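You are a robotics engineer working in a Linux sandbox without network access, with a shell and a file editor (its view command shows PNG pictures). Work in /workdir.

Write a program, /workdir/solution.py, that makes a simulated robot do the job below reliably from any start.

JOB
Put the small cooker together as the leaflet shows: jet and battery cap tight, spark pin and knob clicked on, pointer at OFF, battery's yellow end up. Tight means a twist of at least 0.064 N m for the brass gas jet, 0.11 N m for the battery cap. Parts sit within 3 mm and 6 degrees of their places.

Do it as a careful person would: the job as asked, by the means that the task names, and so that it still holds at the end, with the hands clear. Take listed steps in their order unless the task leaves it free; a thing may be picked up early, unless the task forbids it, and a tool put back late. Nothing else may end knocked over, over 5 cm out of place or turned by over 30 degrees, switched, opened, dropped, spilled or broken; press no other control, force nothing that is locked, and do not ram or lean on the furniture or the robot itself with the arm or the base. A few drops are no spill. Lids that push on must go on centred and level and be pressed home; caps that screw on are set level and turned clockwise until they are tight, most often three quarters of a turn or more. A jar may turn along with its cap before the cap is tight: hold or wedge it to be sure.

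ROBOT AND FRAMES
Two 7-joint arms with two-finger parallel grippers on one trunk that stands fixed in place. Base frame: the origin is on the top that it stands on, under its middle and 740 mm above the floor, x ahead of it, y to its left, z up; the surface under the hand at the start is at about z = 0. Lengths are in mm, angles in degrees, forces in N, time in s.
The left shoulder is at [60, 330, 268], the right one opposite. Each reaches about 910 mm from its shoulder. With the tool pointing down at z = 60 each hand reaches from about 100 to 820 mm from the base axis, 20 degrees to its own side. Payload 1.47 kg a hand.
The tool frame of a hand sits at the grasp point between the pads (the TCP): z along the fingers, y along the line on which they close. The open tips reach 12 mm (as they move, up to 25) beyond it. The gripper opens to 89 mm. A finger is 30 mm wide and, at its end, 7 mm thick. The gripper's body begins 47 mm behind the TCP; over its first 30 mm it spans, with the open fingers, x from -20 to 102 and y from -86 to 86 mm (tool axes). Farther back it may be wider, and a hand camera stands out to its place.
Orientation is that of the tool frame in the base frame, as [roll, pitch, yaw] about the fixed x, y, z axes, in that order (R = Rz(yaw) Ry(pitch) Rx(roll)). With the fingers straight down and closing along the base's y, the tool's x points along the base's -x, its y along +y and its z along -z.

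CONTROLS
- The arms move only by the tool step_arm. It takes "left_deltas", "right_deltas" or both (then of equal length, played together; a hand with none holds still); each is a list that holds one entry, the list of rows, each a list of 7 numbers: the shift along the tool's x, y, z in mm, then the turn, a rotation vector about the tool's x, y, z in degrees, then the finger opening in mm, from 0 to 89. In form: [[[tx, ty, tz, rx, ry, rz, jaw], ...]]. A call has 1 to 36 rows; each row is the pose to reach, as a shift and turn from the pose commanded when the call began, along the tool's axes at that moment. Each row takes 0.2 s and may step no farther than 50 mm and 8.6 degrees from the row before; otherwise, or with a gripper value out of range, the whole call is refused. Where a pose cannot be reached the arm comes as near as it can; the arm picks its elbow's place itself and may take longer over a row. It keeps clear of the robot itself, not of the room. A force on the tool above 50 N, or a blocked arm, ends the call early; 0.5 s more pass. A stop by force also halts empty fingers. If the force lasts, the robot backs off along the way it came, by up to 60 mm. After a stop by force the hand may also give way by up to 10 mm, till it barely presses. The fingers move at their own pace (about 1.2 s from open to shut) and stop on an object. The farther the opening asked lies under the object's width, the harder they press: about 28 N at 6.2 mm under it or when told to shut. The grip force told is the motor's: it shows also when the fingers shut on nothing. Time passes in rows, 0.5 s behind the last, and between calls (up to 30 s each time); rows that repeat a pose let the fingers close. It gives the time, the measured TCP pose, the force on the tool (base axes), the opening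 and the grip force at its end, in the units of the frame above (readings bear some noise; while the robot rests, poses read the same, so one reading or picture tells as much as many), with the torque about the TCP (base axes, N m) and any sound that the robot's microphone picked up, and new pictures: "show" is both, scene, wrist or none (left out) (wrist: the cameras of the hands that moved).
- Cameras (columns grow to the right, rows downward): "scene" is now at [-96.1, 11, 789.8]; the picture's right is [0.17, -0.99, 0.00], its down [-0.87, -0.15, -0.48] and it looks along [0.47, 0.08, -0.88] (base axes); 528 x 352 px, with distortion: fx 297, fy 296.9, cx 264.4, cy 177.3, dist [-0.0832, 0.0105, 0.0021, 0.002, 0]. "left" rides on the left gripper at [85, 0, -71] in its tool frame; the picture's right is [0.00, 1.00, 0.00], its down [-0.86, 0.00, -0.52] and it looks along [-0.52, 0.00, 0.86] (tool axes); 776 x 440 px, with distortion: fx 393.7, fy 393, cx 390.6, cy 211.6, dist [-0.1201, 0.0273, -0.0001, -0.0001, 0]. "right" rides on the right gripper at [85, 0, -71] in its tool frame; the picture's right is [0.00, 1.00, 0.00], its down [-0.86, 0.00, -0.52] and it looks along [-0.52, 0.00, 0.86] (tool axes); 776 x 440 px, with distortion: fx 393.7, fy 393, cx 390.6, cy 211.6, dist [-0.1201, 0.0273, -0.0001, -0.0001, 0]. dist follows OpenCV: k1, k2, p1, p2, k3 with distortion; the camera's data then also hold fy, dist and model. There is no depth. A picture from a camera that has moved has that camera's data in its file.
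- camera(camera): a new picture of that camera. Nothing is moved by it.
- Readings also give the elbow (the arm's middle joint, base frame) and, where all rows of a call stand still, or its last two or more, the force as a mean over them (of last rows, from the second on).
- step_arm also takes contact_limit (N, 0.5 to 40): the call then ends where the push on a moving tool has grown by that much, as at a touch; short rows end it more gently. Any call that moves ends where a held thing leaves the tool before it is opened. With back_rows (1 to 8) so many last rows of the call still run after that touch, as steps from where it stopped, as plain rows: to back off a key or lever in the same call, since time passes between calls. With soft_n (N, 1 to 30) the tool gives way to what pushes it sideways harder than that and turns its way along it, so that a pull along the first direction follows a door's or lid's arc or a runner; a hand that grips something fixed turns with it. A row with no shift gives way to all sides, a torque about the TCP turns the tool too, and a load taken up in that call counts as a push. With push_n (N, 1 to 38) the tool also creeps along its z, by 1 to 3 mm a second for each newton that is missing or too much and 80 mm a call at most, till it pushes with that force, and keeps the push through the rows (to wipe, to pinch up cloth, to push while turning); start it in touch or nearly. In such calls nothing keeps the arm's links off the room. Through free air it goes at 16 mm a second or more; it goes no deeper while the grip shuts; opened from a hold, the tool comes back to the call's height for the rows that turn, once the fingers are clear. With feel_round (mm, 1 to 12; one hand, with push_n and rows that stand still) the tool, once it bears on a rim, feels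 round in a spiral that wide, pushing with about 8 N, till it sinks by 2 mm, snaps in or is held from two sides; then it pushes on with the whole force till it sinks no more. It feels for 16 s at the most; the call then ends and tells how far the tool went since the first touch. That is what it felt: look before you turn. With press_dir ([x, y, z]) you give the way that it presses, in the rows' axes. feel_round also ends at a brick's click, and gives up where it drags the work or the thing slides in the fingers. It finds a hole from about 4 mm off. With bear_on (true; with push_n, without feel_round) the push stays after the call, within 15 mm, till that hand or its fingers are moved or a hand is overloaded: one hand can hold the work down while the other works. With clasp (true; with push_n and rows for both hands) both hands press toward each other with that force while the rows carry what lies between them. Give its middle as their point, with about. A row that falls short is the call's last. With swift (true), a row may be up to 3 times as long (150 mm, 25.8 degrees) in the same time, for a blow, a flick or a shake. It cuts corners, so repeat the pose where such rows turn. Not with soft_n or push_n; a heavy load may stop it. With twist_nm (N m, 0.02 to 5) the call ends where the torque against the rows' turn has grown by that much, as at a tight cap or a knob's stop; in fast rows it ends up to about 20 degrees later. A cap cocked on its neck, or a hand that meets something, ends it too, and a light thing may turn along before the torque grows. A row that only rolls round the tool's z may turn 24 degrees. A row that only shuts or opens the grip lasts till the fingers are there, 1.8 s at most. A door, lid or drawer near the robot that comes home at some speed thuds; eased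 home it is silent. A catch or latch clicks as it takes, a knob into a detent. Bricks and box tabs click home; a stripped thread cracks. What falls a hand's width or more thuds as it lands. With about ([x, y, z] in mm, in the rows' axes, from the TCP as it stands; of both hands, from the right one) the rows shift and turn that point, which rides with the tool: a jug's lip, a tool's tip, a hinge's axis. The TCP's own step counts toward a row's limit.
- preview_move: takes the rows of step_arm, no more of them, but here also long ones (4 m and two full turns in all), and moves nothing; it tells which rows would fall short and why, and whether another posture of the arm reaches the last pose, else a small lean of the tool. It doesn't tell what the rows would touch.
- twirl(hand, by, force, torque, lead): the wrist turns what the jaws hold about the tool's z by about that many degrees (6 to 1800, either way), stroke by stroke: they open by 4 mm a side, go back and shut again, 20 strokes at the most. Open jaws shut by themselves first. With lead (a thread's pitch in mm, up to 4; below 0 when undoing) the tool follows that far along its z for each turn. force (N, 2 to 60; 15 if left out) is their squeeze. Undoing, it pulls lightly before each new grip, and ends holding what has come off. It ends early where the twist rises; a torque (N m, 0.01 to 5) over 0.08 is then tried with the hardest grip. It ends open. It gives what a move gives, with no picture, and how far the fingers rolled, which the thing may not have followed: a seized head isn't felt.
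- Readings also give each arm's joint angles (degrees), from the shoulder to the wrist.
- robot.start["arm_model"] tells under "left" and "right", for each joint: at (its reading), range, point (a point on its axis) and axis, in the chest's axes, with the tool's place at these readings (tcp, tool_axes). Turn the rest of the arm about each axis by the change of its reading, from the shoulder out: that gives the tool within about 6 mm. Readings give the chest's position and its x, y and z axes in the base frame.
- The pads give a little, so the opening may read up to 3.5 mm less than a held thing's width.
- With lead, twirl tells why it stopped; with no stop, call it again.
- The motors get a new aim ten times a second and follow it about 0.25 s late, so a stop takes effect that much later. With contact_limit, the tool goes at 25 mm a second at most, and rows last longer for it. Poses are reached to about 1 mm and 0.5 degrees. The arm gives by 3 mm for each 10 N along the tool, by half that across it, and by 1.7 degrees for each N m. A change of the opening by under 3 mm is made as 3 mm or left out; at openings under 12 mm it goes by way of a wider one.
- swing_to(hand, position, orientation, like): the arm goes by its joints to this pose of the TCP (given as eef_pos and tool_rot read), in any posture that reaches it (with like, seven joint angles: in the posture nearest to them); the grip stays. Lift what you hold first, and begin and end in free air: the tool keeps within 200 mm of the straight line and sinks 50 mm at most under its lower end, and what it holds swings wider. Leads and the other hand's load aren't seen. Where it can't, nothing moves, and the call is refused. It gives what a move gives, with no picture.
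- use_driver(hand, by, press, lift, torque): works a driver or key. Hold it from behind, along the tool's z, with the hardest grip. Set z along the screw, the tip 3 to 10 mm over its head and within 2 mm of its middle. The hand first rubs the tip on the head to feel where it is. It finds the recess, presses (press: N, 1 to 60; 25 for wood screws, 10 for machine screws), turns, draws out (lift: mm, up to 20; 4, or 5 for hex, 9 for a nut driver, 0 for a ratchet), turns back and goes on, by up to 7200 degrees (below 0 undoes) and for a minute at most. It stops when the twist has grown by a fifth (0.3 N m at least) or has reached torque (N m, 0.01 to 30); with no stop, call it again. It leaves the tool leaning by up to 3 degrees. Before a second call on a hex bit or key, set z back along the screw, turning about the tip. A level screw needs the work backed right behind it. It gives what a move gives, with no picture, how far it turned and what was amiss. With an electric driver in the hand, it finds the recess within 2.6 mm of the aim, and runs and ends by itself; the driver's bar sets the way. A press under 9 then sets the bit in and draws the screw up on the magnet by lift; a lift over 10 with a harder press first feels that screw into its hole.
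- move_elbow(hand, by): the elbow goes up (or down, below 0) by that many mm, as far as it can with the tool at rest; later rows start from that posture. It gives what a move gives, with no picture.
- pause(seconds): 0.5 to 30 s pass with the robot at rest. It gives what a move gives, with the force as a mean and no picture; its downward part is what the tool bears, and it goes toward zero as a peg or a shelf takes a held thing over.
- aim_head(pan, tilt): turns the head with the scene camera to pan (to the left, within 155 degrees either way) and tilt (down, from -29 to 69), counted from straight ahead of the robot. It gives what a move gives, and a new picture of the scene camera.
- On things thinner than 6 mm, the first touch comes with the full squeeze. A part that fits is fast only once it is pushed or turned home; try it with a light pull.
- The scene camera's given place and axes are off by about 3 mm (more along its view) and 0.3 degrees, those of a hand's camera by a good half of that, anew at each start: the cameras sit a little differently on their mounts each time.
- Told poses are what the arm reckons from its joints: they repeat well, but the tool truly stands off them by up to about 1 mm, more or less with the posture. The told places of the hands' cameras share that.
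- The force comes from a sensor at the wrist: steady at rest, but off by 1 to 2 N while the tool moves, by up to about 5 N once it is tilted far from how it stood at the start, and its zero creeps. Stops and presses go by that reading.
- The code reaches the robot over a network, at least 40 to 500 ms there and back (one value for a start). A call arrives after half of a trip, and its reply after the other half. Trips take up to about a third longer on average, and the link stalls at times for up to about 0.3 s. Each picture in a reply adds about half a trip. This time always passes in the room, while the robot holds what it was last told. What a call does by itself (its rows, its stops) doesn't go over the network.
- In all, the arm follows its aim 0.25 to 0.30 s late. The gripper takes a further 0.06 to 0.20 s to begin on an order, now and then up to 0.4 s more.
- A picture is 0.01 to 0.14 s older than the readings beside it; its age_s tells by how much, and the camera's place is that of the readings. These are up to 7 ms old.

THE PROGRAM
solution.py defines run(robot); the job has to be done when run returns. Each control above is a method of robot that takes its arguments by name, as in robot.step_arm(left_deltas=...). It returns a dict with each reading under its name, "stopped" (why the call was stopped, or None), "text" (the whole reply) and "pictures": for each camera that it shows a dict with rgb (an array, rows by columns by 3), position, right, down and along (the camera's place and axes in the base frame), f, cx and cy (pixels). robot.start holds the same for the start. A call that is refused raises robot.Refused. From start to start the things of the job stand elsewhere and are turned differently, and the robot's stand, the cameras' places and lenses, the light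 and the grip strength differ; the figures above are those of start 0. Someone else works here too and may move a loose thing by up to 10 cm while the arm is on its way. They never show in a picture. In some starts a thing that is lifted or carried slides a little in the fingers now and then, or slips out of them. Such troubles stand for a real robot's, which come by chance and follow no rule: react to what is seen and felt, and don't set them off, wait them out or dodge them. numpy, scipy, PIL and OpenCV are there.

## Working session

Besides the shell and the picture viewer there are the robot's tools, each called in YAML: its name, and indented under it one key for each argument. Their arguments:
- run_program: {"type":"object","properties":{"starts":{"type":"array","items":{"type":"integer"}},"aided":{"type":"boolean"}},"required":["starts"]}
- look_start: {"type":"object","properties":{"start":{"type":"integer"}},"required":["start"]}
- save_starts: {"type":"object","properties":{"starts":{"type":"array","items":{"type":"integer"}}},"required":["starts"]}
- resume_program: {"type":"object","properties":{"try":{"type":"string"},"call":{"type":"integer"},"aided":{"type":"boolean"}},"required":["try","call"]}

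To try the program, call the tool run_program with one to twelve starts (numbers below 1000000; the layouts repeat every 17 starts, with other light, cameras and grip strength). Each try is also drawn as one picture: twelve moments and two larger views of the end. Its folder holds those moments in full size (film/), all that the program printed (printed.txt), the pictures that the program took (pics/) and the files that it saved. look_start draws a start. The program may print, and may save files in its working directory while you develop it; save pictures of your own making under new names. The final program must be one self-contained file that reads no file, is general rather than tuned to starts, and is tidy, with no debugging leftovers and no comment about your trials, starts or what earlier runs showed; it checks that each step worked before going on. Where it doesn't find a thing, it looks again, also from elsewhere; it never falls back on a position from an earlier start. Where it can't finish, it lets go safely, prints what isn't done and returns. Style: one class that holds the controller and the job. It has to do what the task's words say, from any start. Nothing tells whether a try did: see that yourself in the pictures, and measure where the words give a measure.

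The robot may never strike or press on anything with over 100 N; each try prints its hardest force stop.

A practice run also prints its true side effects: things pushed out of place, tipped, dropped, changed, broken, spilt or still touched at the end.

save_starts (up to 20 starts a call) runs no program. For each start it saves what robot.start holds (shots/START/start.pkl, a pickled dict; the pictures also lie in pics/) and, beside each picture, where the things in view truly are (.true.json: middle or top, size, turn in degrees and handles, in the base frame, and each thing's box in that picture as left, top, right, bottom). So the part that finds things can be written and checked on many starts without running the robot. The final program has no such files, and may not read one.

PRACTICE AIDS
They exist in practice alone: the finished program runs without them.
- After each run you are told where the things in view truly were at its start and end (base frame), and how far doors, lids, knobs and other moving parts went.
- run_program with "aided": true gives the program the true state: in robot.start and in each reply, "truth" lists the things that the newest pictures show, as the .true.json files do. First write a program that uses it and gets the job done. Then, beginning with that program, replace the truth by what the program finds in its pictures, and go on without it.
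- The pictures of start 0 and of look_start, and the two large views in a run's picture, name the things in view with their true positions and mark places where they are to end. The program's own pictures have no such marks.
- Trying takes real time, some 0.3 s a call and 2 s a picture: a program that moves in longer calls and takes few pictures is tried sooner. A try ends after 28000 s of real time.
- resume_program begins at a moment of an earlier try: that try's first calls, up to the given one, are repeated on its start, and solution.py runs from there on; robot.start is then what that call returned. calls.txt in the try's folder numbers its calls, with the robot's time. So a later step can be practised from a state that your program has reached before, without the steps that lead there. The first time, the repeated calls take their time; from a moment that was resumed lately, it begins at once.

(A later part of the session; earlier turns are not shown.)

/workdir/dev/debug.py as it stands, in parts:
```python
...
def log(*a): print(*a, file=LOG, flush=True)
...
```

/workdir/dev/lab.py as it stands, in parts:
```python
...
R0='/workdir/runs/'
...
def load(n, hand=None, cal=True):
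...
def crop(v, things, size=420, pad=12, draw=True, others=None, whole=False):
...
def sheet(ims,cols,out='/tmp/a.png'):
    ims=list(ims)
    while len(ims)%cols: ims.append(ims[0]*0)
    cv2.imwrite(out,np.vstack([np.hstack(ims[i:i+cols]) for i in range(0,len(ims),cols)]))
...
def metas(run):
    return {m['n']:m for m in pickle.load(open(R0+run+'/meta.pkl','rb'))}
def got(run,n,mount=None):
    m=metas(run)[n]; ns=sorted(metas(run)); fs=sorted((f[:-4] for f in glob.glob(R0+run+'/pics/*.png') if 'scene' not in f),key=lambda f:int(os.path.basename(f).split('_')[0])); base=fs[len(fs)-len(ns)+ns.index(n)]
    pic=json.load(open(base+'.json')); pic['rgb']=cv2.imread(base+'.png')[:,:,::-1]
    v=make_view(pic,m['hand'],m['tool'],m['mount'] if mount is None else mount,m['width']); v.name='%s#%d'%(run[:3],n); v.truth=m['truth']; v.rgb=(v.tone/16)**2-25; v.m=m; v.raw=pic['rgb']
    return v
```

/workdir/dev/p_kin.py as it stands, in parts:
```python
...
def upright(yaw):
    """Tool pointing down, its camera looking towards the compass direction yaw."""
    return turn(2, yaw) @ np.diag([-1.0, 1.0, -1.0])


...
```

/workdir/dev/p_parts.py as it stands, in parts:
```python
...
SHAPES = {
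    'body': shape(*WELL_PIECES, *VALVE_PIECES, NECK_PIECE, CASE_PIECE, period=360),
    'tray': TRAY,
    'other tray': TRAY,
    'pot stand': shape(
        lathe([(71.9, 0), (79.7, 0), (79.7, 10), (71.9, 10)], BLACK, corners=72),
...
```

```bash
cd /workdir/dev; grep -h "  enter" ../runs/034*/log.txt | awk '{n=$NF; $NF=""; $(NF-1)=""; f=$(NF-2); $(NF-2)=""; $(NF-3)=""; a[$0]=a[$0]" "n"("f")"} END{for(k in a) print k, a[k]}'; grep -c "refused\|TRAVEL" ../runs/034*/log.txt | tr '\n' ' '; echo; grep -h "  plan" ../runs/034*/log.txt | grep -v "lean 0" | cut -c1-150; cat t24.py; python3 t24.py 034 "spark pin" knob
```

```text
enter burner cup True      1(50.2) 1(49.9) 1(50.3) 1(50.5) 1(50.3) 1(50.5) 1(50.4) 1(50.5) 1(50.5) 1(50.2) 1(50.1)
enter collar True      1(70.1) 1(70.2) 1(70.3) 1(70.5) 1(69.9) 1(70.1) 1(70.3) 1(70.2) 1(69.9) 1(70.8) 7(71.4)
enter jet True      1(59.4) 1(59.9) 1(60.0) 1(59.9) 1(59.8) 1(57.8) 1(59.5) 1(59.7) 1(59.6) 1(59.5) 1(59.7) 1(59.6)
enter pot stand True      1(70.7) 1(70.1) 1(70.1) 1(70.1) 1(70.3) 1(70.6) 1(70.0) 1(70.4) 1(70.2) 1(69.9) 1(70.5)
enter battery cap True      1(75.3) 1(74.5) 1(74.6) 1(74.5) 1(73.8) 1(74.5) 1(74.9) 1(74.8) 1(74.6) 1(74.8) 1(74.8)
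enter battery True      1(40.2) 1(40.0) 1(40.2) 1(40.0) 1(40.7) 1(40.1) 1(39.8) 1(40.0) 1(39.8) 1(40.0) 1(40.6)
enter flame ring True      1(85.0) 1(83.8) 1(86.8) 1(83.4) 1(83.5) 1(84.7) 1(83.4) 1(84.2) 21(86.2) 1(84.2) 1(84.7)
enter drip ring True      1(70.5) 1(69.8) 1(69.4) 1(69.7) 1(69.8) 1(70.2) 1(70.3) 1(70.0) 1(70.0) 1(69.8) 1(70.2)
enter knob True      2(80.6) 1(80.7) 4(80.7) 2(80.9) 1(80.9) 13(84.4) 1(80.5) 1(80.6) 2(83.0) 22(80.6) 2(81.7)
enter crown True      1(95.9) 1(96.2) 35(96.1) 1(96.4) 1(96.3) 1(96.3) 1(96.1) 1(96.1) 1(96.0) 1(96.1) 1(96.4)
enter spark pin True      2(51.0) 50(49.2) 2(51.0) 28(50.6) 1(51.4) 28(51.0) 24(55.4) 2(54.8) 1(51.3) 2(51.5) 28(51.0) 1(51.0)
../runs/034_start1/log.txt:0 ../runs/034_start10/log.txt:97 ../runs/034_start11/log.txt:60 ../runs/034_start13/log.txt:54 ../runs/034_start14/log.txt:0 ../runs/034_start15/log.txt:0 ../runs/034_start16/log.txt:4 ../runs/034_start17/log.txt:4 ../runs/034_start22/log.txt:0 ../runs/034_start3/log.txt:62 ../runs/034_start6/log.txt:0 ../runs/034_start8/log.txt:2 
  plan battery cap m 0.8 to [344.5  54.8  70.1] right [11.6  0.  37.3] lean 22 cost 533 1.1s
  plan flame ring m 0.8 to [ 254.2 -148.2   84. ] right [ 9.   0.  31.6] lean 12 cost 601 1.0s
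  plan flame ring m 0.8 to [ 254.2 -148.2   84. ] right [ 9.   0.  31.6] lean 12 cost 719 1.0s
  plan flame ring m 0.8 to [ 254.2 -148.2   84. ] left [10.9  0.  32.3] lean 22 cost 799 1.1s
  plan flame ring m 0.8 to [ 254.2 -148.2   84. ] right [ 9.   0.  31.6] lean 12 cost 535 1.2s
  plan collar m 0.8 to [ 403.3 -143.1   69.8] right [ 7.4  0.  24.7] lean 12 cost 364 0.4s
  plan collar m 0.8 to [ 265.4 -216.    70.1] right [ 7.4  0.  24.7] lean 12 cost 320 0.7s
  plan burner cup m 0.8 to [ 294.8 -117.1   50. ] left [18.   0.  49.8] lean 22 cost 668 0.8s
  plan flame ring m 0.8 to [ 294.8 -117.    83.9] right [ 9.   0.  31.6] lean 12 cost 572 1.0s
  plan flame ring m 0.8 to [ 294.8 -117.    83.9] right [ 9.   0.  31.6] lean 12 cost 704 1.0s
  plan collar m 0.8 to [161.  -50.9  70. ] right [ 7.4  0.  24.7] lean 12 cost 435 0.6s
  plan burner cup m 0.8 to [334.   29.7  50.1] left [18.   0.  49.8] lean 22 cost 643 0.5s
  plan crown m 0.8 to [334.1  30.4  96.1] left [ 8.8  0.  33.4] lean 12 cost 523 1.3s
  plan battery cap m 0.8 to [195.5 -28.4  70.1] right [ 9.4  0.  36.7] lean 12 cost 309 0.8s
  plan burner cup m 0.8 to [331.3  -5.1  50. ] left [13.   0.  50.1] lean 12 cost 407 0.5s
  plan battery cap m 0.8 to [203.2 -83.9  70.1] right [ 9.4  0.  36.7] lean 12 cost 296 0.4s
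  plan collar m 0.8 to [233.2  -2.6  70.1] None 0.3s
  plan collar m 0.8 to [ 300. -200.    4.] None 0.2s
  plan battery cap m 0.8 to [340.5   3.1  70.2] right [11.6  0.  37.3] lean 22 cost 513 1.1s
  plan crown m 0.8 to [256.4 112.3  96. ] left [ 8.8  0.  33.4] lean 12 cost 518 0.9s
  plan battery cap m 0.8 to [406.2 127.6  70.2] right [ 9.4  0.  36.7] lean 12 cost 413 0.8s
  plan burner cup m 0.8 to [289.5 -64.5  50.1] right [13.   0.  50.1] lean 12 cost 539 0.9s
  plan burner cup m 0.8 to [289.5 -64.5  50.1] right [13.   0.  50.1] lean 12 cost 601 0.9s
  plan burner cup m 0.8 to [289.5 -64.5  50.1] left [18.   0.  49.8] lean 22 cost 617 1.0s
  plan collar m 0.8 to [ 228.5 -201.7   70. ] right [ 7.4  0.  24.7] lean 12 cost 375 0.7s
  plan jet m 0.8 to [211.4  74.1  57. ] right [ 7.6 -0.  28.4] lean 12 cost 437 3.1s
  plan burner cup m 0.8 to [211.4  74.3  50. ] left [18.   0.  49.8] lean 22 cost 631 0.5s
  plan flame ring m 0.8 to [211.8  74.3  84. ] left [ 9.   0.  31.6] lean 12 cost 1077 0.9s
  plan collar m 0.8 to [168.5 -68.9  70. ] right [ 7.9  0.  25.9] lean 22 cost 491 1.4s
  plan battery cap m 0.8 to [275.4 -62.4  70. ] right [11.6  0.  37.3] lean 22 cost 522 0.7s
from lab import *
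import re
for name in sys.argv[2:]:
  for d in sorted(glob.glob(R0+sys.argv[1]+'_start*')):
    t=open(d+'/log.txt').read()
    if 'STEP %s call'%name not in t: continue
    t=t.split('STEP %s call'%name)[1].split('STEP')[0]
    if 'snap' not in t: continue
    t=t[:t.index('\n',t.index('snap'))]; 
    L=t.split('\n'); num=lambda s:np.array(s.split(),float)
    i=max(k for k,l in enumerate(L) if l.startswith('  held')); held=num(re.search(r'\[(.*?)\]',L[i])[1]); was=num(re.findall(r'\[(.*?)\]',L[i])[1])
    seat=[l for l in L[i:] if l.startswith('  seat')][0]; seat=num(re.search(r'\[(.*?)\]',seat)[1])
    mv=[(num(re.search(r'\[(.*?)\]',l)[1]),float(re.search(r'yaw(-?\d+)',l)[1]),num(re.findall(r'\[(.*?)\]',l)[1])) for l in L[i:] if 'step_' in l]
    first=[m for m,l in zip(mv,[l for l in L[i:] if 'step_' in l]) if "2.5}" in l][0]; last=mv[-1]; R=upright(last[1])
    print(name,d[-2:],'held',held,'aim miss',((first[0]+R@held-seat)@R)[:2].round(1),'foot %.1f'%(first[0][2]-held[2]),'F',(first[2]@R).round(1),'end',((last[0]+R@held-seat)@R).round(1),'F',(last[2]@R).round(0),len(mv))
spark pin t1 held [-12.1  -0.   36.1] aim miss [-0.6  0.2] foot 60.5 F [-0.8  0.1  0. ] end [-0.9  0.2  0.5] F [  5.  -9. -19.] 4
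spark pin 10 held [-12.9   0.1  38.5] aim miss [0.2 0.4] foot 59.5 F [ 0.1  0.7 -1.7] end [-2.1  0.   2.7] F [  4.   7. -21.] 52
spark pin 11 held [-12.2   0.2  36.3] aim miss [-0.5  0. ] foot 60.5 F [-0.8  0.2  0.5] end [-2.   0.3  4.9] F [  2.  -6. -18.] 4
spark pin 13 held [-12.3   0.2  36. ] aim miss [-0.2  0.1] foot 60.8 F [-0.4  0.  -0.7] end [-0.5  0.3  0.8] F [ -7.  -4. -20.] 30
spark pin 14 held [-11.1   0.   36.1] aim miss [ 0.2 -0. ] foot 51.4 F [-0.1  0.3 -0.6] end [ 0.3 -0.3  0.7] F [ -7.   9. -20.] 3
spark pin 15 held [-11.3   0.1  36. ] aim miss [ 0.1 -0.2] foot 61.6 F [ 0.3  0.1 -0.1] end [-0.4  0.2  0.5] F [ -8.  -7. -22.] 30
spark pin 16 held [-11.9   0.1  36. ] aim miss [0.1 0.2] foot 61.5 F [ 0.2 -0.5 -1.1] end [-0.1 -0.4  0.5] F [ -6.  -7. -20.] 26
spark pin 17 held [-11.8   0.   36.1] aim miss [-0.7  0.1] foot 61.0 F [-0.1  0.1 -0.2] end [-1.   0.1  0.2] F [  3. -10. -20.] 4
spark pin 22 held [-11.2   0.   36.1] aim miss [-0.7 -0.1] foot 51.3 F [ 0.1  0.3 -0.7] end [-1.  -0.1  0.7] F [  9.   1. -19.] 3
spark pin t3 held [-11.9   0.   36.2] aim miss [-0.7  0. ] foot 60.5 F [-0.5  0.2  0.6] end [-1.5  0.3  3.3] F [  3.  -7. -19.] 4
spark pin t6 held [-11.8   0.1  36.1] aim miss [ 0.1 -0. ] foot 61.0 F [-0.4 -0.2  0. ] end [-0.8 -0.2  0.6] F [ -7.  -5. -19.] 31
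spark pin t8 held [-12.   -0.   35.7] aim miss [-0.6 -0.2] foot 51.0 F [ 0.2 -0.4 -0.2] end [-1.  -0.3  0.3] F [  4.  -8. -19.] 3
knob t1 held [-0.5  0.  39.5] aim miss [-0.2  0. ] foot 88.8 F [ 0.2  0.2 -0.3] end [-0.6  0.1  0.3] F [ -6.  -7. -20.] 4
knob 10 held [ 6.4  0.  39.7] aim miss [-0.1  0.2] foot 80.7 F [-0.6 -0.2 -0.5] end [-0.6  0.3  0.4] F [ -4. -11. -22.] 3
knob 11 held [-0.9  0.  39.4] aim miss [-0.5  0. ] foot 88.6 F [ 0.8 -0.1  0.3] end [-0.8 -0.2  0.4] F [-11.   6. -24.] 6
knob 13 held [-0.6  0.1 39.1] aim miss [0.2 0. ] foot 88.9 F [0.  0.2 0.3] end [-0.5 -0.4  0.2] F [-12.  -3. -22.] 4
knob 14 held [-0.1  0.1 44.3] aim miss [0.4 0.1] foot 80.9 F [-1.1 -0.2 -0.6] end [ 0.1 -0.2  0.3] F [-13.  -4. -22.] 3
knob 15 held [ 6.7  0.1 39.3] aim miss [-0.2 -0.2] foot 89.3 F [-0.4  0.3 -0.4] end [-0.6 -0.2 -0.1] F [ -8.   8. -21.] 15
knob 16 held [-0.3  0.1 39.2] aim miss [-0.1  0.1] foot 80.5 F [-0.2 -0.2 -1.7] end [-0.4  0.2  0.4] F [-10.  -6. -22.] 3
knob 17 held [-0.7  0.  39.7] aim miss [-0.1  0. ] foot 80.6 F [ 0.3 -0.1 -0.3] end [-0.2  0.3  0.5] F [ -4. -10. -21.] 3
knob 22 held [-0.6 -0.  39.9] aim miss [-0.6  0.1] foot 88.7 F [-1.2  0.  -0.5] end [-1.1  0.1  0.6] F [  8.   5. -22.] 4
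knob t3 held [-0.2  0.  39.4] aim miss [0.  0.4] foot 89.3 F [-0.4 -0.3  0.2] end [-1.  -0.4  0.5] F [ -9.   6. -21.] 24
knob t8 held [-1.  -0.  39.3] aim miss [-0.1  0. ] foot 89.4 F [ 0.  -0.3  0.4] end [-0.7  0.2  0.2] F [  3.  -6. -22.] 4
```

```bash
cd /workdir/dev; ./lg 34 11 "flame ring" 200 all | grep -v "refused\|swing\|look" | tail -14;  ./lg 34 11 "crown" 200 all | grep -v "refused\|swing\|look" | sed -n '9,26p;50,70p'; ./lg 34 22 "flame ring" 200 all | grep -v "refused\|swing\|look" | sed -n '9,25p;38,50p'
```

```text
 see body 0.79 True [314.8 -74.9 -0. ] yaw-88.8 err [0.8 -0.4 -0. ] yaw0.2 tt 0 [294]
 seat flame ring [314.9 -75. 84. ] body-based [314.8 -74.9 84. ] true [314. -74.5 84. ]
 #295 t520 l [315.5 -74.1 146.2] yaw-119 tilt3 F [0.4 -0.2 -1.4] Tz0.00 w56.8 {cl8} 
 held flame ring [1.1 0.1 30.5] was [1. 0. 30.5] lean [-0. 0. 0.] err [-0.7 -0.7 -0.3] tt 1 [87 87 87 74 81]
 see body 0.75 True [314.7 -75. -0. ] yaw-88.8 err [0.7 -0.4 -0. ] yaw0.2 tt 0 [294, 296]
 seat flame ring [314.8 -75. 84. ] body-based [314.7 -74.9 84. ] true [314. -74.5 84. ]
 #297 t523 l [315.4 -74.3 126.1] yaw-119 tilt3 F [0.3 -0.3 -1.6] Tz0.00 w56.8 {cl8} 
 #298 t525 l [315.5 -74.7 117.3] yaw-119 tilt3 F [0. 0. 0.8] Tz0.00 w56.4 {cl2.5} STOP 
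 enter flame ring True foot 86.8 calls 1
 #299 t527 l [315.4 -74.6 117.3] yaw-119 tilt3 F [0.3 0. -0.6] Tz0.00 w66.8 
 #300 t528 l [316.3 -72.9 137. ] yaw-119 tilt3 F [0.1 -0.1 -0.5] Tz0.00 w66.8 
 #301 t529 l [317.5 -70.4 189.9] yaw-119 tilt3 F [0.1 -0.3 -0.7] Tz0.00 w66.8 
 #302 t531 l [317.5 -70.5 189.7] yaw-119 tilt3 F [0.2 -0.2 -0.2] Tz0.00 w88.8 
 home flame ring True 0.52 [0.3 0.3 0. 0. 0. 0. ] err [-0. -1.3 1. ] tt 7
 #314 t551 r [252.8 108.2 37.8] yaw-0 F [0.9 -0.1 0. ] Tz-0.01 w38.0 
 grip crown True
 #315 t552 r [252.8 107.4 53. ] yaw-0 F [0.7 0.2 -1. ] Tz-0.02 w38.0 {cl10} 
 #316 t554 r [253. 107.6 172.9] yaw-0 F [1. 0.1 -1.1] Tz-0.01 w38.0 
 #318 t558 r [314.3 -74. 199.2] yaw-44 F [0.7 0.1 -1. ] Tz-0.01 w38.0 
 held crown [-0.3 -0. 33.4] was [-0.3 0. 33.4] lean [0. -0. -0.] err [-0.5 -0.2 -0.2] tt 0 [76 77 72 77 36]
 see body 0.72 True [315. -75.4 0. ] yaw-89.0 err [1. -0.8 0. ] tt 0 [319]
 seat crown [315.8 -75.9 96. ] body-based [315. -75.3 96. ] true [314. -74.5 96. ]
 #320 t561 r [315.4 -75.4 161.2] yaw-44 F [0.7 0.1 -1.2] Tz-0.02 w38.0 {cl8} 
 held crown [-0.2 0. 33.4] was [-0.3 -0. 33.4] lean [0. -0. -0.] err [0.5 0.4 -0.2] tt 0 [82 82 80 83 49]
 see body 0.72 True [315.1 -75.2 0.1] yaw-89.1 err [1.2 -0.6 0.1] yaw-0.1 tt 0 [319, 321]
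 seat crown [315.9 -75.8 96. ] body-based [315.1 -75.1 96.1] true [314. -74.5 96. ]
 #322 t563 r [315.5 -75.5 141.4] yaw-44 F [0.8 0. -1.1] Tz-0.02 w38.0 {cl8} 
 #323 t565 r [315.5 -75.3 139.3] yaw-44 F [0.1 0.1 -1.2] Tz-0.02 w38.0 {cl2.5} STOP 
 #324 t567 r [315.7 -75. 135. ] yaw-44 F [0.1 0.2 2.9] Tz0.00 w38.0 {'push_n': 4} 
 #325 t568 r [315.6 -75.1 135. ] yaw-44 F [0. 0.2 2.9] Tz-0.01 w38.0 
 #326 t569 r [315.5 -75.1 135.1] yaw-44 F [0. -0.3 0.4] Tz-0.02 w38.0 
 #327 t570 r [315.5 -75.1 135.1] yaw-44 F [0. -0.3 0.4] Tz-0.02 w38.0 
 #351 t601 r [314.2 -76.2 138.2] yaw-44 F [0.6 0. -1.1] Tz-0.02 w38.0 
 #352 t602 r [314.5 -75.7 135.1] yaw-44 F [0.3 -0.3 0.4] Tz-0.02 w38.0 {cl2.5} STOP 
 #353 t604 r [315.1 -75.5 134.7] yaw-44 F [0.1 -0.4 3.8] Tz-0.02 w38.0 {'push_n': 4} 
 #354 t606 r [314.4 -76. 134.5] yaw-44 F [0.4 0.2 -0.5] Tz-0.02 w38.0 
 #355 t607 r [314.7 -75.9 136.4] yaw-44 F [0.8 -0.1 -1.1] Tz-0.02 w38.0 
 #356 t608 r [315. -76.9 136. ] yaw-44 F [0.8 0. -1. ] Tz-0.02 w38.0 
 #357 t610 r [315.4 -76.3 129.5] yaw-44 F [0.6 -0.2 0.3] Tz-0.02 w38.0 {cl2.5} STOP 
 enter crown True foot 96.1 calls 35
 #358 t611 r [315.4 -76.3 129.4] yaw-44 F [0.6 -0.1 -0.1] Tz-0.02 w46.8 
 #359 t612 r [315. -76.7 150. ] yaw-44 F [0.8 -0.2 -0.5] Tz-0.02 w46.8 
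 #360 t613 r [315. -77. 190.] yaw-44 F [0.8 -0.2 -0.4] Tz-0.02 w46.8 
 #361 t615 r [315.1 -76.9 190. ] yaw-44 F [0.8 -0.1 -0.4] Tz-0.02 w88.4 
 home crown True 0.86 [1.2 0.3 -0. 0. -0. 0. ] err [0.4 -0.4 0.1] tt 0
 #197 t421 l [259. 433.8 35.3] yaw-165 F [0.1 0.3 0.4] Tz-0.01 w56.0 
 grip flame ring True
 #198 t423 l [258.7 433.5 51.6] yaw-165 F [0.2 0.3 -1.9] Tz0.00 w56.0 {cl10} 
 #199 t425 l [259.4 433.4 171.8] yaw-165 F [0.4 0.4 -2. ] Tz0.00 w56.0 
 #201 t429 l [261.5 106.9 185.2] yaw135 F [0.3 0.3 -1.8] Tz0.00 w56.0 
 held flame ring [-8.4 -0.1 33.1] was [-6.7 0. 31.4] lean [0.1 -0.7 -0. ] err [-1.4 1.8 -1.9] tt 0 [54 73 67 80 50]
 see body 0.73 True [256.4 112.4 -0. ] yaw-15.4 err [-0.1 0.5 -0. ] yaw-0.4 tt 0 [202]
 seat flame ring [256.8 112. 84. ] body-based [256.4 112.4 84. ] true [256.5 111.9 84. ]
 #203 t431 l [262.8 106.6 148.8] yaw134 tilt1 F [0.3 0.1 -1.8] Tz0.00 w56.0 {cl8} 
 held flame ring [-8.3 -0.1 33.1] was [-8.4 -0.1 33.1] lean [-0. 0. -0.] err [-0.7 1.2 -1.4] tt 1 [82 79 81 68 57]
 see body 0.72 True [256.5 112.3 -0. ] yaw-15.4 err [-0. 0.4 -0. ] yaw-0.4 tt 0 [202, 204]
 seat flame ring [256.8 112. 84. ] body-based [256.5 112.3 84. ] true [256.5 111.9 84. ]
 #205 t434 l [262.4 106.7 129. ] yaw134 tilt1 F [0. 0.1 -1.9] Tz0.00 w56.0 {cl8} 
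 #206 t436 l [263. 106.2 120.9] yaw134 tilt1 F [0.4 0.1 -1.3] Tz0.00 w56.0 {cl2.5} STOP 
 #207 t438 l [263.1 106.1 120.7] yaw134 tilt1 F [-0.2 -0.3 2.3] Tz0.00 w56.0 {'push_n': 4} 
 #208 t440 l [262.1 106. 120.8] yaw134 tilt1 F [0.7 0.3 0.1] Tz0.01 w56.0 
 #209 t441 l [262. 106.1 121.2] yaw134 tilt1 F [0.2 0. -1.8] Tz0.00 w56.0 
 #222 t459 l [262.7 107.6 123.5] yaw135 tilt1 F [0.1 0.2 -1.8] Tz0.00 w56.0 
 #223 t460 l [261.5 108.1 123.8] yaw135 tilt1 F [0.2 0.1 -1.9] Tz0.00 w56.0 
 #224 t462 l [261.7 108.3 121.2] yaw135 tilt1 F [0.4 0.1 -1.1] Tz-0.01 w56.0 {cl2.5} STOP 
 #225 t464 l [261.3 107.9 118.5] yaw135 tilt1 F [0.1 0.1 -2. ] Tz0.00 w56.0 {'push_n': 4} 
 #226 t465 l [261. 108.2 119.4] yaw135 tilt1 F [0.3 0. -1.8] Tz0.00 w56.0 
 enter flame ring True foot 86.2 calls 21
 #227 t466 l [261.3 107.9 119.6] yaw135 tilt1 F [0.2 0.1 -0.3] Tz0.00 w66.8 
 #228 t468 l [261.1 108.1 139.3] yaw135 tilt1 F [0. 0.2 -0.4] Tz0.00 w66.8 
 #229 t469 l [260.6 108.7 190.3] yaw135 tilt1 F [0.5 0. -0.4] Tz-0.01 w66.8 
 #230 t471 l [260.6 108.7 190.2] yaw135 tilt1 F [0.3 0.1 -0.4] Tz-0.01 w88.8 
 home flame ring True 0.70 [0.2 0.3 0. -0. -0. -0. ] err [-0.2 0.5 -0. ] tt 0
```

```bash
cd /workdir/dev; grep -h "refused" ../runs/034*/log.txt | cut -c1-200 | sed 's/refused [0-9]*//' | sort | uniq -c; cat t21.py; cat p_kin.py; python3 - <<'E'
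import pickle
m=pickle.load(open('/workdir/runs/034_start1/meta.pkl','rb'))
for k in ('battery cap','flame knob','spark pin','small cooker body'):
    print([e['truth'][k] for e in m if k in e['truth']][-1])
E
```

```text
    245     swing_to it found no way there; nothing moved
from lab import *
import re
st=pickle.load(open(glob.glob('/workdir/shots/0/start.pkl')[0],'rb')); arms={h[0]:arm_model(st,h) for h in HANDS}
def links(arm,q):
    p,R,e,w=forward(arm,q); s=arm.shoulder
    L=lambda a,b:np.linspace(a,b,12)
    return dict(col=L(s*[1,1,0],s),up=L(s,e),fore=L(e,w),hand=L(w,p-R[:,2]*50),tip=L(p-R[:,2]*50,p+R[:,2]*20),cam=(p+R@[85,0,-71])[None],wide=L(p+R@[0,70,-60],p+R@[0,-70,-60]))
def dist(a,b): return norm(a[:,None]-b[None]).min()
rows=[]
for d in sorted(glob.glob(R0+sys.argv[1]+'_start*')):
    Q={}
    for l in open(d+'/log.txt'):
        m=re.match(r'\s+#\d+ t\d+ (\w) swing.*\[([-\d ]+)\]\s*$',l); g=re.match(r'  TRAVEL False (\w)\w+ \[([-\d .]+)\]',l)
        if m: Q[m[1]]=np.array(m[2].split(),float); h,q,ok=m[1],Q[m[1]],1
        elif g: h,q,ok=g[1],np.array(g[2].split(),float),0
        else: continue
        o='l' if h=='r' else 'r'
        if o not in Q: continue
        A,B=links(arms[h],q),links(arms[o],Q[o]); D={(a,b):dist(A[a],B[b]) for a in A for b in B}; k=min(D,key=D.get)
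        own={(a,b):dist(A[a],A[b]) for a in ('hand','cam','wide','tip') for b in ('col','up')}; k2=min(own,key=own.get)
        pole=np.linspace([-20,0,0],[-20,0,800],40); P={a:dist(A[a],pole) for a in A}; k3=min(P,key=P.get)
        rows.append((ok,d[-7:],h,tuple(q.astype(int).tolist()),forward(arms[h],q)[0].astype(int).tolist(),k,int(D[k]),k2,int(own[k2]),k3,int(P[k3]),Q[o].astype(int).tolist()))
seen=set()
for r in rows:
    if not r[0] and (r[1],tuple(np.array(r[4])//12)) not in seen: seen.add((r[1],tuple(np.array(r[4])//12))); print(*r)
ok=[r for r in rows if r[0]]
for j in (6,8,10):
    print(); seen=set()
    for r in sorted(ok,key=lambda r:r[j]):
        if (r[1],r[j-1]) not in seen and len(seen)<5: seen.add((r[1],r[j-1])); print(*r[:-1])
# ---------------------------------------------------------------- geometry

def turn(axis, degrees):
    """Rotation matrices about axis 0, 1 or 2, for one angle or an array of them."""
    a = np.radians(np.asarray(degrees, float))
    i, j = (axis + 1) % 3, (axis + 2) % 3
    m = np.zeros(a.shape + (3, 3))
    m[..., axis, axis] = 1
    m[..., i, i] = m[..., j, j] = np.cos(a)
    m[..., j, i], m[..., i, j] = np.sin(a), -np.sin(a)
    return m


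def upright(yaw):
    """Tool pointing down, its camera looking towards the compass direction yaw."""
    return turn(2, yaw) @ np.diag([-1.0, 1.0, -1.0])


def norm(v):
    return np.linalg.norm(v, axis=-1)


def unit(v):
    return v / norm(v)[..., None]


def wrap(degrees, period=360):
    return (degrees + period / 2) % period - period / 2


def bearing(v):
    return np.degrees(np.arctan2(v[..., 1], v[..., 0]))


def heading(degrees):
    return turn(2, degrees)[..., 0]


def at_height(p, z):
    return np.array([p[0], p[1], z], float)


def tip_reach(width):
    """How far the finger tips stand beyond the TCP at an opening."""
    return np.sqrt(55.0 ** 2 - (width / 2 - 9) ** 2) - 30


# ---------------------------------------------------------------- arm kinematics

def arm_model(start, hand):
    """Link vectors of an arm with all joints at zero, where its axes run z, y, z, y, z, y, z."""
    m = start['arm_model'][hand]
    origin, chest = np.array(start['chest position']), np.array(start['chest axes']).T
    R, t, points, axes = chest, origin, [], []
    for point, axis, angle in zip(np.array(m['point']), unit(np.array(m['axis'])), m['at']):
        points.append(R @ point + t)
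        axes.append(R @ axis)
        back = Rotation.from_rotvec(-axis * angle, degrees=True).as_matrix()
        t, R = t + R @ (point - back @ point), R @ back
    flat = np.array([1, 0, 1])
    return SimpleNamespace(
        sign=np.sign(np.sum(axes, axis=1)), limits=np.array(m['range']), shoulder=points[0],
        upper=(points[3] - points[0]) * flat, fore=(points[4] - points[3]) * flat,
        hand=(R @ m['tcp'] + t - points[4]) * flat, tool=R @ np.array(m['tool_axes']).T)


def forward(arm, q):
    """TCP, tool axes, elbow and wrist for one posture or an array of them."""
    q = np.moveaxis(q * arm.sign, -1, 0)
    R3 = turn(2, q[0]) @ turn(1, q[1]) @ turn(2, q[2])
    R4 = R3 @ turn(1, q[3])
    R6 = R4 @ turn(2, q[4]) @ turn(1, q[5])
    elbow = arm.shoulder + R3 @ arm.upper
    wrist = elbow + R4 @ arm.fore
    return wrist + R6 @ arm.hand, R6 @ turn(2, q[6]) @ arm.tool, elbow, wrist


def postures(arm, tool):
    """The postures within the joint limits that reach a pose, sampled over the last joint."""
    q7 = np.arange(-171.0, 172, 3)
    R6 = tool[:3, :3] @ arm.tool.T @ turn(2, -q7)
    span = tool[:3, 3] - R6 @ arm.hand - arm.shoulder
    u, a, b = unit(span), norm(arm.upper), norm(arm.fore)
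    found = []
    with np.errstate(invalid='ignore', divide='ignore'):
        q4 = np.degrees(np.arccos((norm(span) ** 2 - a * a - b * b) / (2 * a * b)))
        q4 += bearing(arm.upper[::-2]) - bearing(arm.fore[::-2])
        lean = bearing((arm.upper + turn(1, q4) @ arm.fore)[:, ::-2])
        along = np.sum(u * R6[:, :, 1], axis=1)
        across = R6[:, :, 1] - along[:, None] * u
        c = (-along / np.tan(np.radians(q4 - lean)) / norm(across))[:, None]
        for elbow_side in (1, -1):
            v = c * unit(across) + elbow_side * np.sqrt(1 - c * c) * np.cross(u, unit(across))
            R3 = np.stack([v, np.cross(u, v), u], -1) @ turn(1, -lean)
            M = (R3 @ turn(1, q4)).transpose(0, 2, 1) @ R6
            q5, q6 = np.arctan2(-M[:, 0, 1], M[:, 1, 1]), np.arctan2(-M[:, 2, 0], M[:, 2, 2])
            for s in (1, -1):
                q1, q3 = np.arctan2(s * R3[:, 1, 2], s * R3[:, 0, 2]), np.arctan2(s * R3[:, 2, 1], -s * R3[:, 2, 0])
                q = np.degrees([q1, s * np.arccos(R3[:, 2, 2]), q3, np.radians(q4), q5, q6, np.radians(q7)])
                found.append(q.T * arm.sign)
        q = np.vstack(found)
        return q[np.all((q > arm.limits[:, 0] + 3) & (q < arm.limits[:, 1] - 3), axis=1)]



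def change(a, b):
    """Cost of going from one posture to others; changing over the wrist tips what the hand holds."""
    return 0.3 * np.abs(b - a).max(-1) + 120 * (np.round(a[..., 4] / 180) != np.round(b[..., 4] / 180))
{'name': 'battery cap', 'centre': [344.0, 55.0, 83.0], 'size': [33.0, 33.0, 25.0], 'yaw': 70.0, 'tilt': 0, 'foot_top_z': [70.0, 95.0]}
{'name': 'flame knob', 'centre': [238.0, 44.0, 93.0], 'size': [38.0, 38.0, 27.0], 'yaw': -84.0, 'tilt': 0, 'foot_top_z': [80.0, 107.0]}
{'name': 'spark pin', 'centre': [313.0, 192.0, 72.0], 'size': [12.0, 12.0, 43.0], 'yaw': -106.0, 'tilt': 0, 'foot_top_z': [50.0, 93.0]}
{'name': 'small cooker body', 'centre': [282.0, 131.0, 45.0], 'size': [315.0, 210.0, 90.0], 'yaw': -84.0, 'tilt': 0, 'foot_top_z': [0.0, 90.0]}
```

```bash
cd /workdir/dev; cat lab.py | head -90; cat > t26.py <<'E'
from lab import *
import re
num=lambda s:np.array(s.split(),float)
rows={}
for run in sys.argv[1:]:
  for d in sorted(glob.glob(R0+run+'_start*')):
    yaw=0
    for l in open(d+'/log.txt'):
        m=re.match(r'\s+#\d+ t\d+ .*yaw(-?\d+) tilt',l)
        if m: yaw=float(m[1])
        m=re.match(r'  held (.*?) \[(.*?)\] was \[(.*?)\] lean \[(.*?)\] err \[(.*?)\].*\[(.*?)\]$',l)
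        if m:
            e=num(m[5])@upright(yaw); ch=num(m[2])-num(m[3]); sc=num(m[6]); last=(m[1],e)
            rows.setdefault(m[1],[]).append(np.r_[e,sc[0],sc[1:].max()-sc[0]])
            if sc[1:].max()-sc[0]>=15: print(d[-10:],m[1],'chg',ch.round(1),'lean',m[4],'err',e.round(1),m[6])
        m=re.match(r'  seat (.*?) \[(.*?)\] body-based \[(.*?)\] true \[(.*?)\]',l)
        if m: rows.setdefault(m[1]+' seat',[]).append(np.r_[(num(m[2])-num(m[4]))@upright(yaw),((num(m[3])-num(m[4]))@upright(yaw))[:2]])
for k,v in rows.items(): print('%-18s'%k,len(v),np.mean(v,0).round(2),np.std(v,0).round(2))
E
python3 t26.py 034
```

```text
import pickle, glob, sys, os, time
D='/workdir/dev/'
for f in ('p_head.py','p_kin.py','p_shape.py','p_parts.py','p_see.py'): exec(open(D+f).read())
np.set_printoptions(precision=2, suppress=True, linewidth=170)
R0='/workdir/runs/'
NOM=pose_of([85,0,-71],np.array([[0,1,0],[-0.856,0,-0.517],[-0.517,0,0.856]]).T); NOM[:3,:3]=Rotation.from_matrix(NOM[:3,:3]).as_matrix()
MOUNTS=pickle.load(open(D+'mounts.pkl','rb')) if os.path.exists(D+'mounts.pkl') else {}
NAMES={'body':'small cooker body','jet':'brass gas jet','flame ring':'brass flame ring','crown':'burner crown','collar':'knob collar','knob':'flame knob','battery':'ignition battery','pot stand':'round pot stand'}
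def load(n, hand=None, cal=True):
    n=n if n.startswith('/') else R0+n
    d=pickle.load(open(n+'.pkl','rb')); p,R=d['pose']; start=int(n.split('_start')[1].split('/')[0])
    if hand is None:
        b=os.path.basename(n)
        if start==0: hand='right' if (np.array(d['pic']['position'])-p-R@[85,0,-71])[2]<0 else 'left'
        else: hand='left' if any(k in b for k in ('left','sv_0','sv_3','burner','flamering','stand')) else 'right'
    v=make_view(d['pic'],hand,pose_of(p,R),MOUNTS.get((start,hand),NOM) if cal else NOM,d.get('width') or 89)
    v.name=os.path.basename(n); v.truth={t['name']:t for t in d.get('truth') or []}; v.pic=d['pic']; v.rgb=(v.tone/16)**2-25
    return v
def truth(views,name):
    for v in views[::-1]:
        t=v.truth.get(NAMES.get(name,name))
        if t:
            R=turn(2,t['yaw']+90*(name=='knob')); p=at_height(t['centre'],t['foot_top_z'][0])
            return pose_of(p+(R@[-57.5,0,0] if name=='body' else 0),R)
def crop(v, things, size=420, pad=12, draw=True, others=None, whole=False):
    s,T=things[0]; px=project(v,carry(T,s.points))[0]; px=np.clip(px,0,CANVAS)
    c=(px.min(0)+px.max(0))/2; half=(px.max(0)-px.min(0)).max()/2+pad; k=size/(2*half)
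    M=np.array([[k,0,size/2-k*c[0]],[0,k,size/2-k*c[1]]]); sz=(size,size)
    if whole: M=np.eye(3)[:2]*size/900; sz=(size,size*510//900)
    im=cv2.warpAffine(v.rgb[:,:,::-1],M,sz,flags=cv2.INTER_CUBIC); im=(np.clip(im/255,0,1)**0.75*255).astype(np.uint8).copy()
    if draw:
        for s,T in things:
            px=project(v,outline(v,s,T,[t for t in things if t[0] is not s]+(v.covers if others is None else others),2000)[0])[0]
            for q in px@M[:,:2].T+M[:,2]:
                if np.abs(q).max()<5000: cv2.circle(im,tuple(int(x) for x in np.round(q*8)),7,(255,0,255),-1,cv2.LINE_AA,3)
    cv2.putText(im,v.name,(4,14),0,0.5,(0,0,255),1)
    return im
def sheet(ims,cols,out='/tmp/a.png'):
    ims=list(ims)
    while len(ims)%cols: ims.append(ims[0]*0)
    cv2.imwrite(out,np.vstack([np.hstack(ims[i:i+cols]) for i in range(0,len(ims),cols)]))
def six(T): return np.r_[T[:3,3],Rotation.from_matrix(T[:3,:3]).as_rotvec(degrees=True)]
inv=np.linalg.inv
from scipy.spatial import cKDTree
def dimfit(build,P,groups,loose,mount=(1e-3,1e-3),reaches=(3,2,1.5,1.5,1.5),sd=2,others=lambda g:(),hold=0):
    """groups: list of dict(views,T)"""
    P=dict(P); P0=dict(P); keys=list(P); nk=len(keys); NS=lambda P:build(SimpleNamespace(**P))
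    for g in groups: g.setdefault('T0',g['T']); g.setdefault('cams',[v.camera.copy() for v in g['views']]); g['x']=np.zeros(12+3*len(g['views']))
    sd0=sd
    for it,reach in enumerate(reaches):
        sd=1e-4 if it<hold else sd0
        s=NS(P); ds=[]
        for k in keys:
            s2=NS({**P,k:P[k]+1e-3})
            if len(s2.points)!=len(s.points): s2=NS({**P,k:P[k]-1e-3}); sg=-1
            else: sg=1
            ds.append(sg*(s2.points-s.points)*1e3 if len(s2.points)==len(s.points) else np.clip(sg*(s2.points[cKDTree(s2.points).query(s.points)[1]]-s.points)*1e3,-1,1))
        ds=np.array(ds); tree=cKDTree(s.points); blocks=[]
        for g in groups:
            x=g['x']; T=g['T']=pose_of(g['T0'][:3,3])@nudge(x[:6])@pose_of(np.zeros(3),g['T0'][:3,:3]); R=[];O=[];W=[]
            for k,view in enumerate(g['views']):
                view.camera=pose_of(-x[12+3*k:15+3*k])@g['cams'][k]@nudge(x[6:12])
                pts,ac,ln,off,sure=matches(view,s,T,others(g),reach); c=project(view,pts)[1]
                near=np.c_[ac,-np.sum(ac*c[:,:2],1)/c[:,2]]*view.focal/c[:,2:]; far=near@view.camera[:3,:3].T
                row=np.zeros((len(c),nk+len(x))); i=tree.query(carry(inv(T),pts))[1]
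                row[:,:nk]=np.einsum('knj,nj->nk',ds[:,i],far@T[:3,:3]); row[:,nk:nk+12]=np.c_[far,np.cross(pts-T[:3,3],far),-near,np.cross(near,c)]; row[:,nk+12+3*k:nk+15+3*k]=far
                R.append(row);O.append(off);W.append(sure**2*np.minimum(ln,8)/12)
            lo=g.get('loose',loose); sp=np.r_[lo[:3],np.radians(lo[3:]),[mount[0]]*3,[np.radians(mount[1])]*3,[0.25]*3*len(g['views'])]
            blocks.append([np.vstack(R),np.concatenate(O),np.concatenate(W),sp,x,np.zeros(nk+len(x))])
        for scale in np.array([1,.6,.4,.3,.3])*reach:
            H=np.eye(nk)/sd**2; b=-np.array([P[k]-P0[k] for k in keys])/sd**2; keep=[]
            for R,O,W,sp,x,step in blocks:
                w=W/(scale**2+(O-R@step)**2); A=R.T*w@R; c=R.T@(w*O); D=np.linalg.inv(A[nk:,nk:]+np.diag(sp**-2)); e=c[nk:]-x/sp**2
                H+=A[:nk,:nk]-A[:nk,nk:]@D@A[nk:,:nk]; b+=c[:nk]-A[:nk,nk:]@D@e; keep.append((D,e,A[nk:,:nk]))
            dp=np.linalg.solve(H,b)
            for B,(D,e,A) in zip(blocks,keep): B[5]=np.r_[dp,D@(e-A@dp)]
        for k,d in zip(keys,dp): P[k]+=d
        for B in blocks: B[4]+=B[5][nk:]
    print(' '.join('%s=%.2f(%.2f)'%(k,P[k],e) for k,e in zip(keys,np.sqrt(np.diag(inv(H))))))
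    return P,NS(P)
def blank(c,r,z0,z1):
    s=shape(lathe([(0,z0),(r,z0),(r,z1),(0,z1)],at=c)); s.crease[:]=False; s.sides[:]=0; s.quads=s.quads[:1]*0; s.normals=s.normals[:1]; return s
FULL={'jet':'brassgasjet','spark pin':'sparkpin','drip ring':'dripring','collar':'knobcollar','knob':'flameknob','battery':'ignitionbattery','battery cap':'batterycap','burner cup':'burnercup','flame ring':'brassflamering','crown':'burnercrown','pot stand':'roundpotstand'}
import json
def metas(run):
    return {m['n']:m for m in pickle.load(open(R0+run+'/meta.pkl','rb'))}
def got(run,n,mount=None):
    m=metas(run)[n]; ns=sorted(metas(run)); fs=sorted((f[:-4] for f in glob.glob(R0+run+'/pics/*.png') if 'scene' not in f),key=lambda f:int(os.path.basename(f).split('_')[0])); base=fs[len(fs)-len(ns)+ns.index(n)]
    pic=json.load(open(base+'.json')); pic['rgb']=cv2.imread(base+'.png')[:,:,::-1]
    v=make_view(pic,m['hand'],m['tool'],m['mount'] if mount is None else mount,m['width']); v.name='%s#%d'%(run[:3],n); v.truth=m['truth']; v.rgb=(v.tone/16)**2-25; v.m=m; v.raw=pic['rgb']
034_start1 drip ring chg [ 0.  -0.5  0.5] lean  0.5 -0.1 -0.1 err [-0.2  1.1 -1.5] 42 68 67 52 35
34_start10 spark pin chg [-1.1  0.   2.5] lean 0. 1. 0. err [-2.3 -0.2  1.6] 38 61 59 61 26
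34_start10 drip ring chg [ 0.1 -0.3  1.6] lean  1.  -0.1  0.  err [-0.1  1.1 -1.5] 25 65 68 48 29
34_start10 flame ring chg [0.  0.1 0.7] lean -0.3  0.2  0.  err [-0.4  0.   0.6] 61 83 83 81 56
34_start11 drip ring chg [-1.   0.3  1.7] lean -0.8 -0.1  0.1 err [-0.7 -0.9 -1.9] 34 51 66 32 50
34_start11 flame ring chg [1.1 0.  0.6] lean -0.   3.2  0.  err [-0.5  0.1 -0.4] 49 79 82 71 73
34_start13 drip ring chg [-1.6  0.4  0.9] lean -0.6 -0.1  0.3 err [-1.  -0.8 -1.1] 43 46 60 43 35
34_start13 flame ring chg [-0.6  0.   0.8] lean -0.   0.1  0.  err [-0.9  0.   0.9] 67 83 84 62 45
34_start14 drip ring chg [-0.3  0.6  0.3] lean -0.4 -0.1  0.2 err [-0.8  0.1 -0.4] 49 66 62 34 49
34_start14 flame ring chg [-0.9  0.1  1.6] lean -0.3 -0.3  0.  err [-0.5 -0.3  0.5] 45 85 85 60 50
34_start14 knob chg [-0.1  0.   4.4] lean  0.  1. -0. err [-0.4  0.5 -0.3] 31 71 76 71 74
34_start14 battery cap chg [-0.9  0.  -1.1] lean  0.1 -0.1  0.  err [-1.  -0.1  0.9] 14 56 70 63 45
34_start15 drip ring chg [-0.7 -0.4  0.4] lean  0.4 -0.1 -0.1 err [-0.2  0.2 -1.4] 44 59 40 46 25
34_start15 flame ring chg [-0.3  0.1  0.6] lean -0.1  1.   0.  err [-0.6 -0.3 -0.1] 62 79 78 79 47
34_start16 drip ring chg [-0.3 -0.5  0.9] lean  0.6  0.  -0.  err [-0.7  0.1 -1.2] 39 60 46 32 45
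34_start16 flame ring chg [-0.4  0.   1.2] lean -0.1  0.1  0.  err [-0.7  0.1  1. ] 56 85 90 77 53
34_start17 drip ring chg [0.  0.6 0.4] lean -0.5 -0.3  0.1 err [-0.1 -0.4 -0.8] 41 66 60 50 45
34_start17 flame ring chg [0.1 0.  0.2] lean 0.2 1.4 0.  err [-0.8 -0.1  0.2] 70 86 85 70 52
34_start22 drip ring chg [-0.1  0.3  0.8] lean -0.5 -0.3  0.2 err [-0.5 -1.1 -1.1] 39 58 61 48 33
34_start22 flame ring chg [-1.7 -0.1  1.7] lean  0.1 -0.7 -0.  err [-2.3 -0.3  1.9] 54 73 67 80 50
034_start3 drip ring chg [0.3 0.3 1.2] lean -0.8  0.  -0.1 err [ 0.6 -1.1 -1.9] 27 47 54 43 43
034_start3 flame ring chg [-0.2 -0.   0.4] lean  0.5 -0.1  0.  err [-0.6  0.5 -0.6] 70 86 70 82 58
034_start8 drip ring chg [-0.4  0.5  0.3] lean -0.6 -0.3  0.2 err [-0.3 -0.3 -1.5] 51 71 67 45 32
034_start8 flame ring chg [ 0.  -0.  -0.5] lean  0.2 -1.1 -0.  err [ 0.3 -0.  -2.2] 68 85 84 86 75
034_start8 collar chg [ 0.6  0.  -1.1] lean  0.1 -0.  -0.  err [ 0.9  0.1 -0.7] 70 82 87 90 50
034_start8 battery chg [-0.3 -0.   0.8] lean  0.1 -1.   0.  err [ 0.  -0.2 -1.1] 48 77 77 77 76
jet                24 [-0.21 -0.12  0.1  57.54  0.92] [0.41 0.53 0.26 4.21 1.38]
jet seat           24 [ 0.18 -0.14  0.    0.16 -0.14] [0.43 0.59 0.   0.42 0.6 ]
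spark pin          24 [-0.95  0.34  0.22 56.21  4.46] [0.59 0.52 0.56 8.6  4.43]
spark pin seat     24 [-0.26  0.3   0.   -0.27  0.29] [0.49 0.49 0.   0.51 0.49]
burner cup         22 [-0.31 -0.03 -0.2  80.5   0.  ] [0.39 0.39 0.39 6.32 0.6 ]
burner cup seat    22 [ 0.04 -0.22  0.    0.04 -0.22] [0.4  0.57 0.   0.4  0.58]
drip ring          22 [-0.31 -0.25 -1.04 52.5  14.95] [ 0.39  0.7   0.52 14.83 11.03]
drip ring seat     22 [0.37 0.08 0.   0.4  0.11] [0.74 0.47 0.   0.81 0.35]
flame ring         22 [-0.52  0.05  0.05 70.68 13.27] [ 0.61  0.37  1.08 12.21 11.79]
flame ring seat    22 [-0.18  0.16  0.   -0.13  0.02] [0.76 0.53 0.   0.69 0.54]
crown              22 [ 0.08 -0.06 -0.03 76.09  1.14] [0.36 0.31 0.28 6.16 1.49]
crown seat         22 [-0.15  0.16  0.   -0.23  0.16] [1.2  0.63 0.   0.7  0.6 ]
collar             22 [-0.13 -0.02 -0.22 81.82  0.05] [0.6  0.29 0.44 4.09 5.39]
collar seat        22 [ 0.05 -0.18  0.    0.   -0.35] [0.65 0.51 0.   0.68 0.73]
knob               22 [-0.44  0.01  0.02 73.95  4.09] [ 0.41  0.36  0.38 10.79  9.08]
knob seat          22 [0.41 0.16 0.   0.14 0.23] [0.69 0.58 0.   0.75 0.75]
battery            22 [-0.23  0.03 -0.04 74.82  0.55] [0.36 0.39 0.42 7.08 7.03]
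battery seat       22 [0.29 0.11 0.   0.23 0.12] [0.49 0.44 0.   0.48 0.5 ]
battery cap        22 [-0.76 -0.05 -0.1  64.82  4.86] [ 0.42  0.44  0.48 13.46 11.58]
battery cap seat   22 [-0.12  0.24  0.   -0.08  0.27] [0.61 0.42 0.   0.67 0.51]
pot stand          22 [ 0.06 -0.1  -0.41 78.95 -0.14] [0.28 0.48 0.52 4.85 0.69]
pot stand seat     22 [ 0.03 -0.19  0.    0.02 -0.17] [0.79 0.58 0.   0.6  0.56]
```

```bash
cd /workdir/dev; cat p_shape.py; cat > t27.py <<'E'
from lab import *
name=sys.argv[1]; ims=[]
for d in sorted(glob.glob(R0+'034_start*'))[:int(sys.argv[2])]:
    run=os.path.basename(d); M=metas(run)
    ns=[n for n,m in M.items() if m['cur']==name and ('ref' in m or 'held' in m)]
    if not ns: continue
    for n in ns[:2]:
        v=got(run,n); H=v.m.get('ref',v.m.get('held'))
        ims.append(crop(v,[(SHAPES[name],v.tool@H)],size=400,pad=8))
sheet(ims,4)
E
python3 t27.py "spark pin" 4
```

```text
# ---------------------------------------------------------------- shapes

def pose_of(p, R=None):
    """A rigid placement as a 4 x 4 matrix."""
    T = np.eye(4)
    T[:3, 3], T[:3, :3] = p, np.eye(3) if R is None else R
    return T


def spun(yaw):
    return pose_of([0, 0, 0], turn(2, yaw))


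def raised(T, by):
    return pose_of([0, 0, by]) @ T


def tilt_of(T):
    return np.degrees(np.arccos(np.clip(T[2, 2], -1, 1)))


def carry(T, points):
    return points @ T[:3, :3].T + T[:3, 3]


def loft(hoops, paint, spacing=3.0, trust=1.0):
    """A closed surface through rings of points, with sample points along its edges and the trust that they earn."""
    a = np.asarray(hoops, float)
    b, d = np.roll(a, -1, 1), np.roll(a, -1, 0)
    c = np.roll(b, -1, 0)
    normal = np.cross(c - a, d - b)
    normal *= np.sign(np.sum(normal * (a - a.mean((0, 1)))))
    area = norm(normal) / 2
    normal /= 2 * area[..., None] + 1e-9
    start, run = np.stack([a, a]).reshape(-1, 3), np.stack([b - a, d - a]).reshape(-1, 3)
    sides = np.stack([np.stack([normal, np.roll(normal, 1, axis)], -2) for axis in (0, 1)]).reshape(-1, 2, 3)
    count = np.ceil(norm(run) / spacing - 1e-6).astype(int) * np.all(norm(sides) > 0.5, axis=1)
    edge = np.repeat(np.arange(len(count)), count)
    share = (np.arange(len(edge)) - np.repeat(count.cumsum() - count, count) + 0.5) / count[edge]
    faces = area > 1e-3
    return dict(quads=np.stack([a, b, c, d], -2)[faces], normals=normal[faces], areas=area[faces],
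                paints=np.full(faces.sum(), paint), points=start[edge] + run[edge] * share[:, None],
                tangents=unit(run[edge]), sides=sides[edge], lengths=norm(run[edge]) / count[edge],
                trust=np.full(len(edge), trust))


def rings(profile, at=(0, 0), corners=48, spread=(0, 0)):
    """Rings from (radius, height) pairs; spread draws their quarters apart into rounded rectangles."""
    r, z = np.array(profile, float).T[..., None, None]
    way = heading((np.arange(corners) + 0.5) * 360 / corners)
    return np.sign(way) * [*spread, 0] + [*at, 0] + r * way / np.cos(np.pi / corners) + z * [0, 0, 1]


def lathe(profile, paint=GREY, **placing):
    return loft(rings(profile, **placing), paint)


def plate(outline, thickness, paint, yaw=0, hub=None):
    """An upright plate from (x, z) pairs, all of which can be seen from its hub."""
    x, z = np.array(outline, float).T
    face = np.stack([x, 0 * x, z], -1)
    middle = 0 * face + (face.mean(0) if hub is None else [hub[0], 0, hub[1]])
    half = np.array([0, thickness / 2, 0])
    return loft(np.array([middle - half, face - half, face + half, middle + half]) @ turn(2, yaw).T, paint)


def shape(*pieces, period=0):
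    """One shape from pieces. Unless it is round, period is the turn after which it looks the same."""
    s = SimpleNamespace(**{key: np.concatenate([piece[key] for piece in pieces]) for key in pieces[0]})
    s.crease = np.sum(s.sides[:, 0] * s.sides[:, 1], axis=1) < 0.88
    s.middle = (s.points.min(0) + s.points.max(0)) / 2
    s.radius, s.height = norm(s.points - s.middle).max(), s.points[:, 2].max()
    s.period, s.step = period, np.clip(s.radius / 22, 2.5, 9)
    s.yaws = np.arange(0, period or 1, 75 * s.step / s.radius)
    s.core = shape(pieces[0]) if period and len(pieces) > 1 else s
    return s


def placed_piece(s, T):
    """A placed shape as a piece of another."""
    piece = {key: getattr(s, key) for key in ('areas', 'paints', 'lengths', 'trust')}
    piece |= {key: getattr(s, key) @ T[:3, :3].T for key in ('normals', 'tangents', 'sides')}
    return piece | {key: carry(T, getattr(s, key)) for key in ('quads', 'points')}
```

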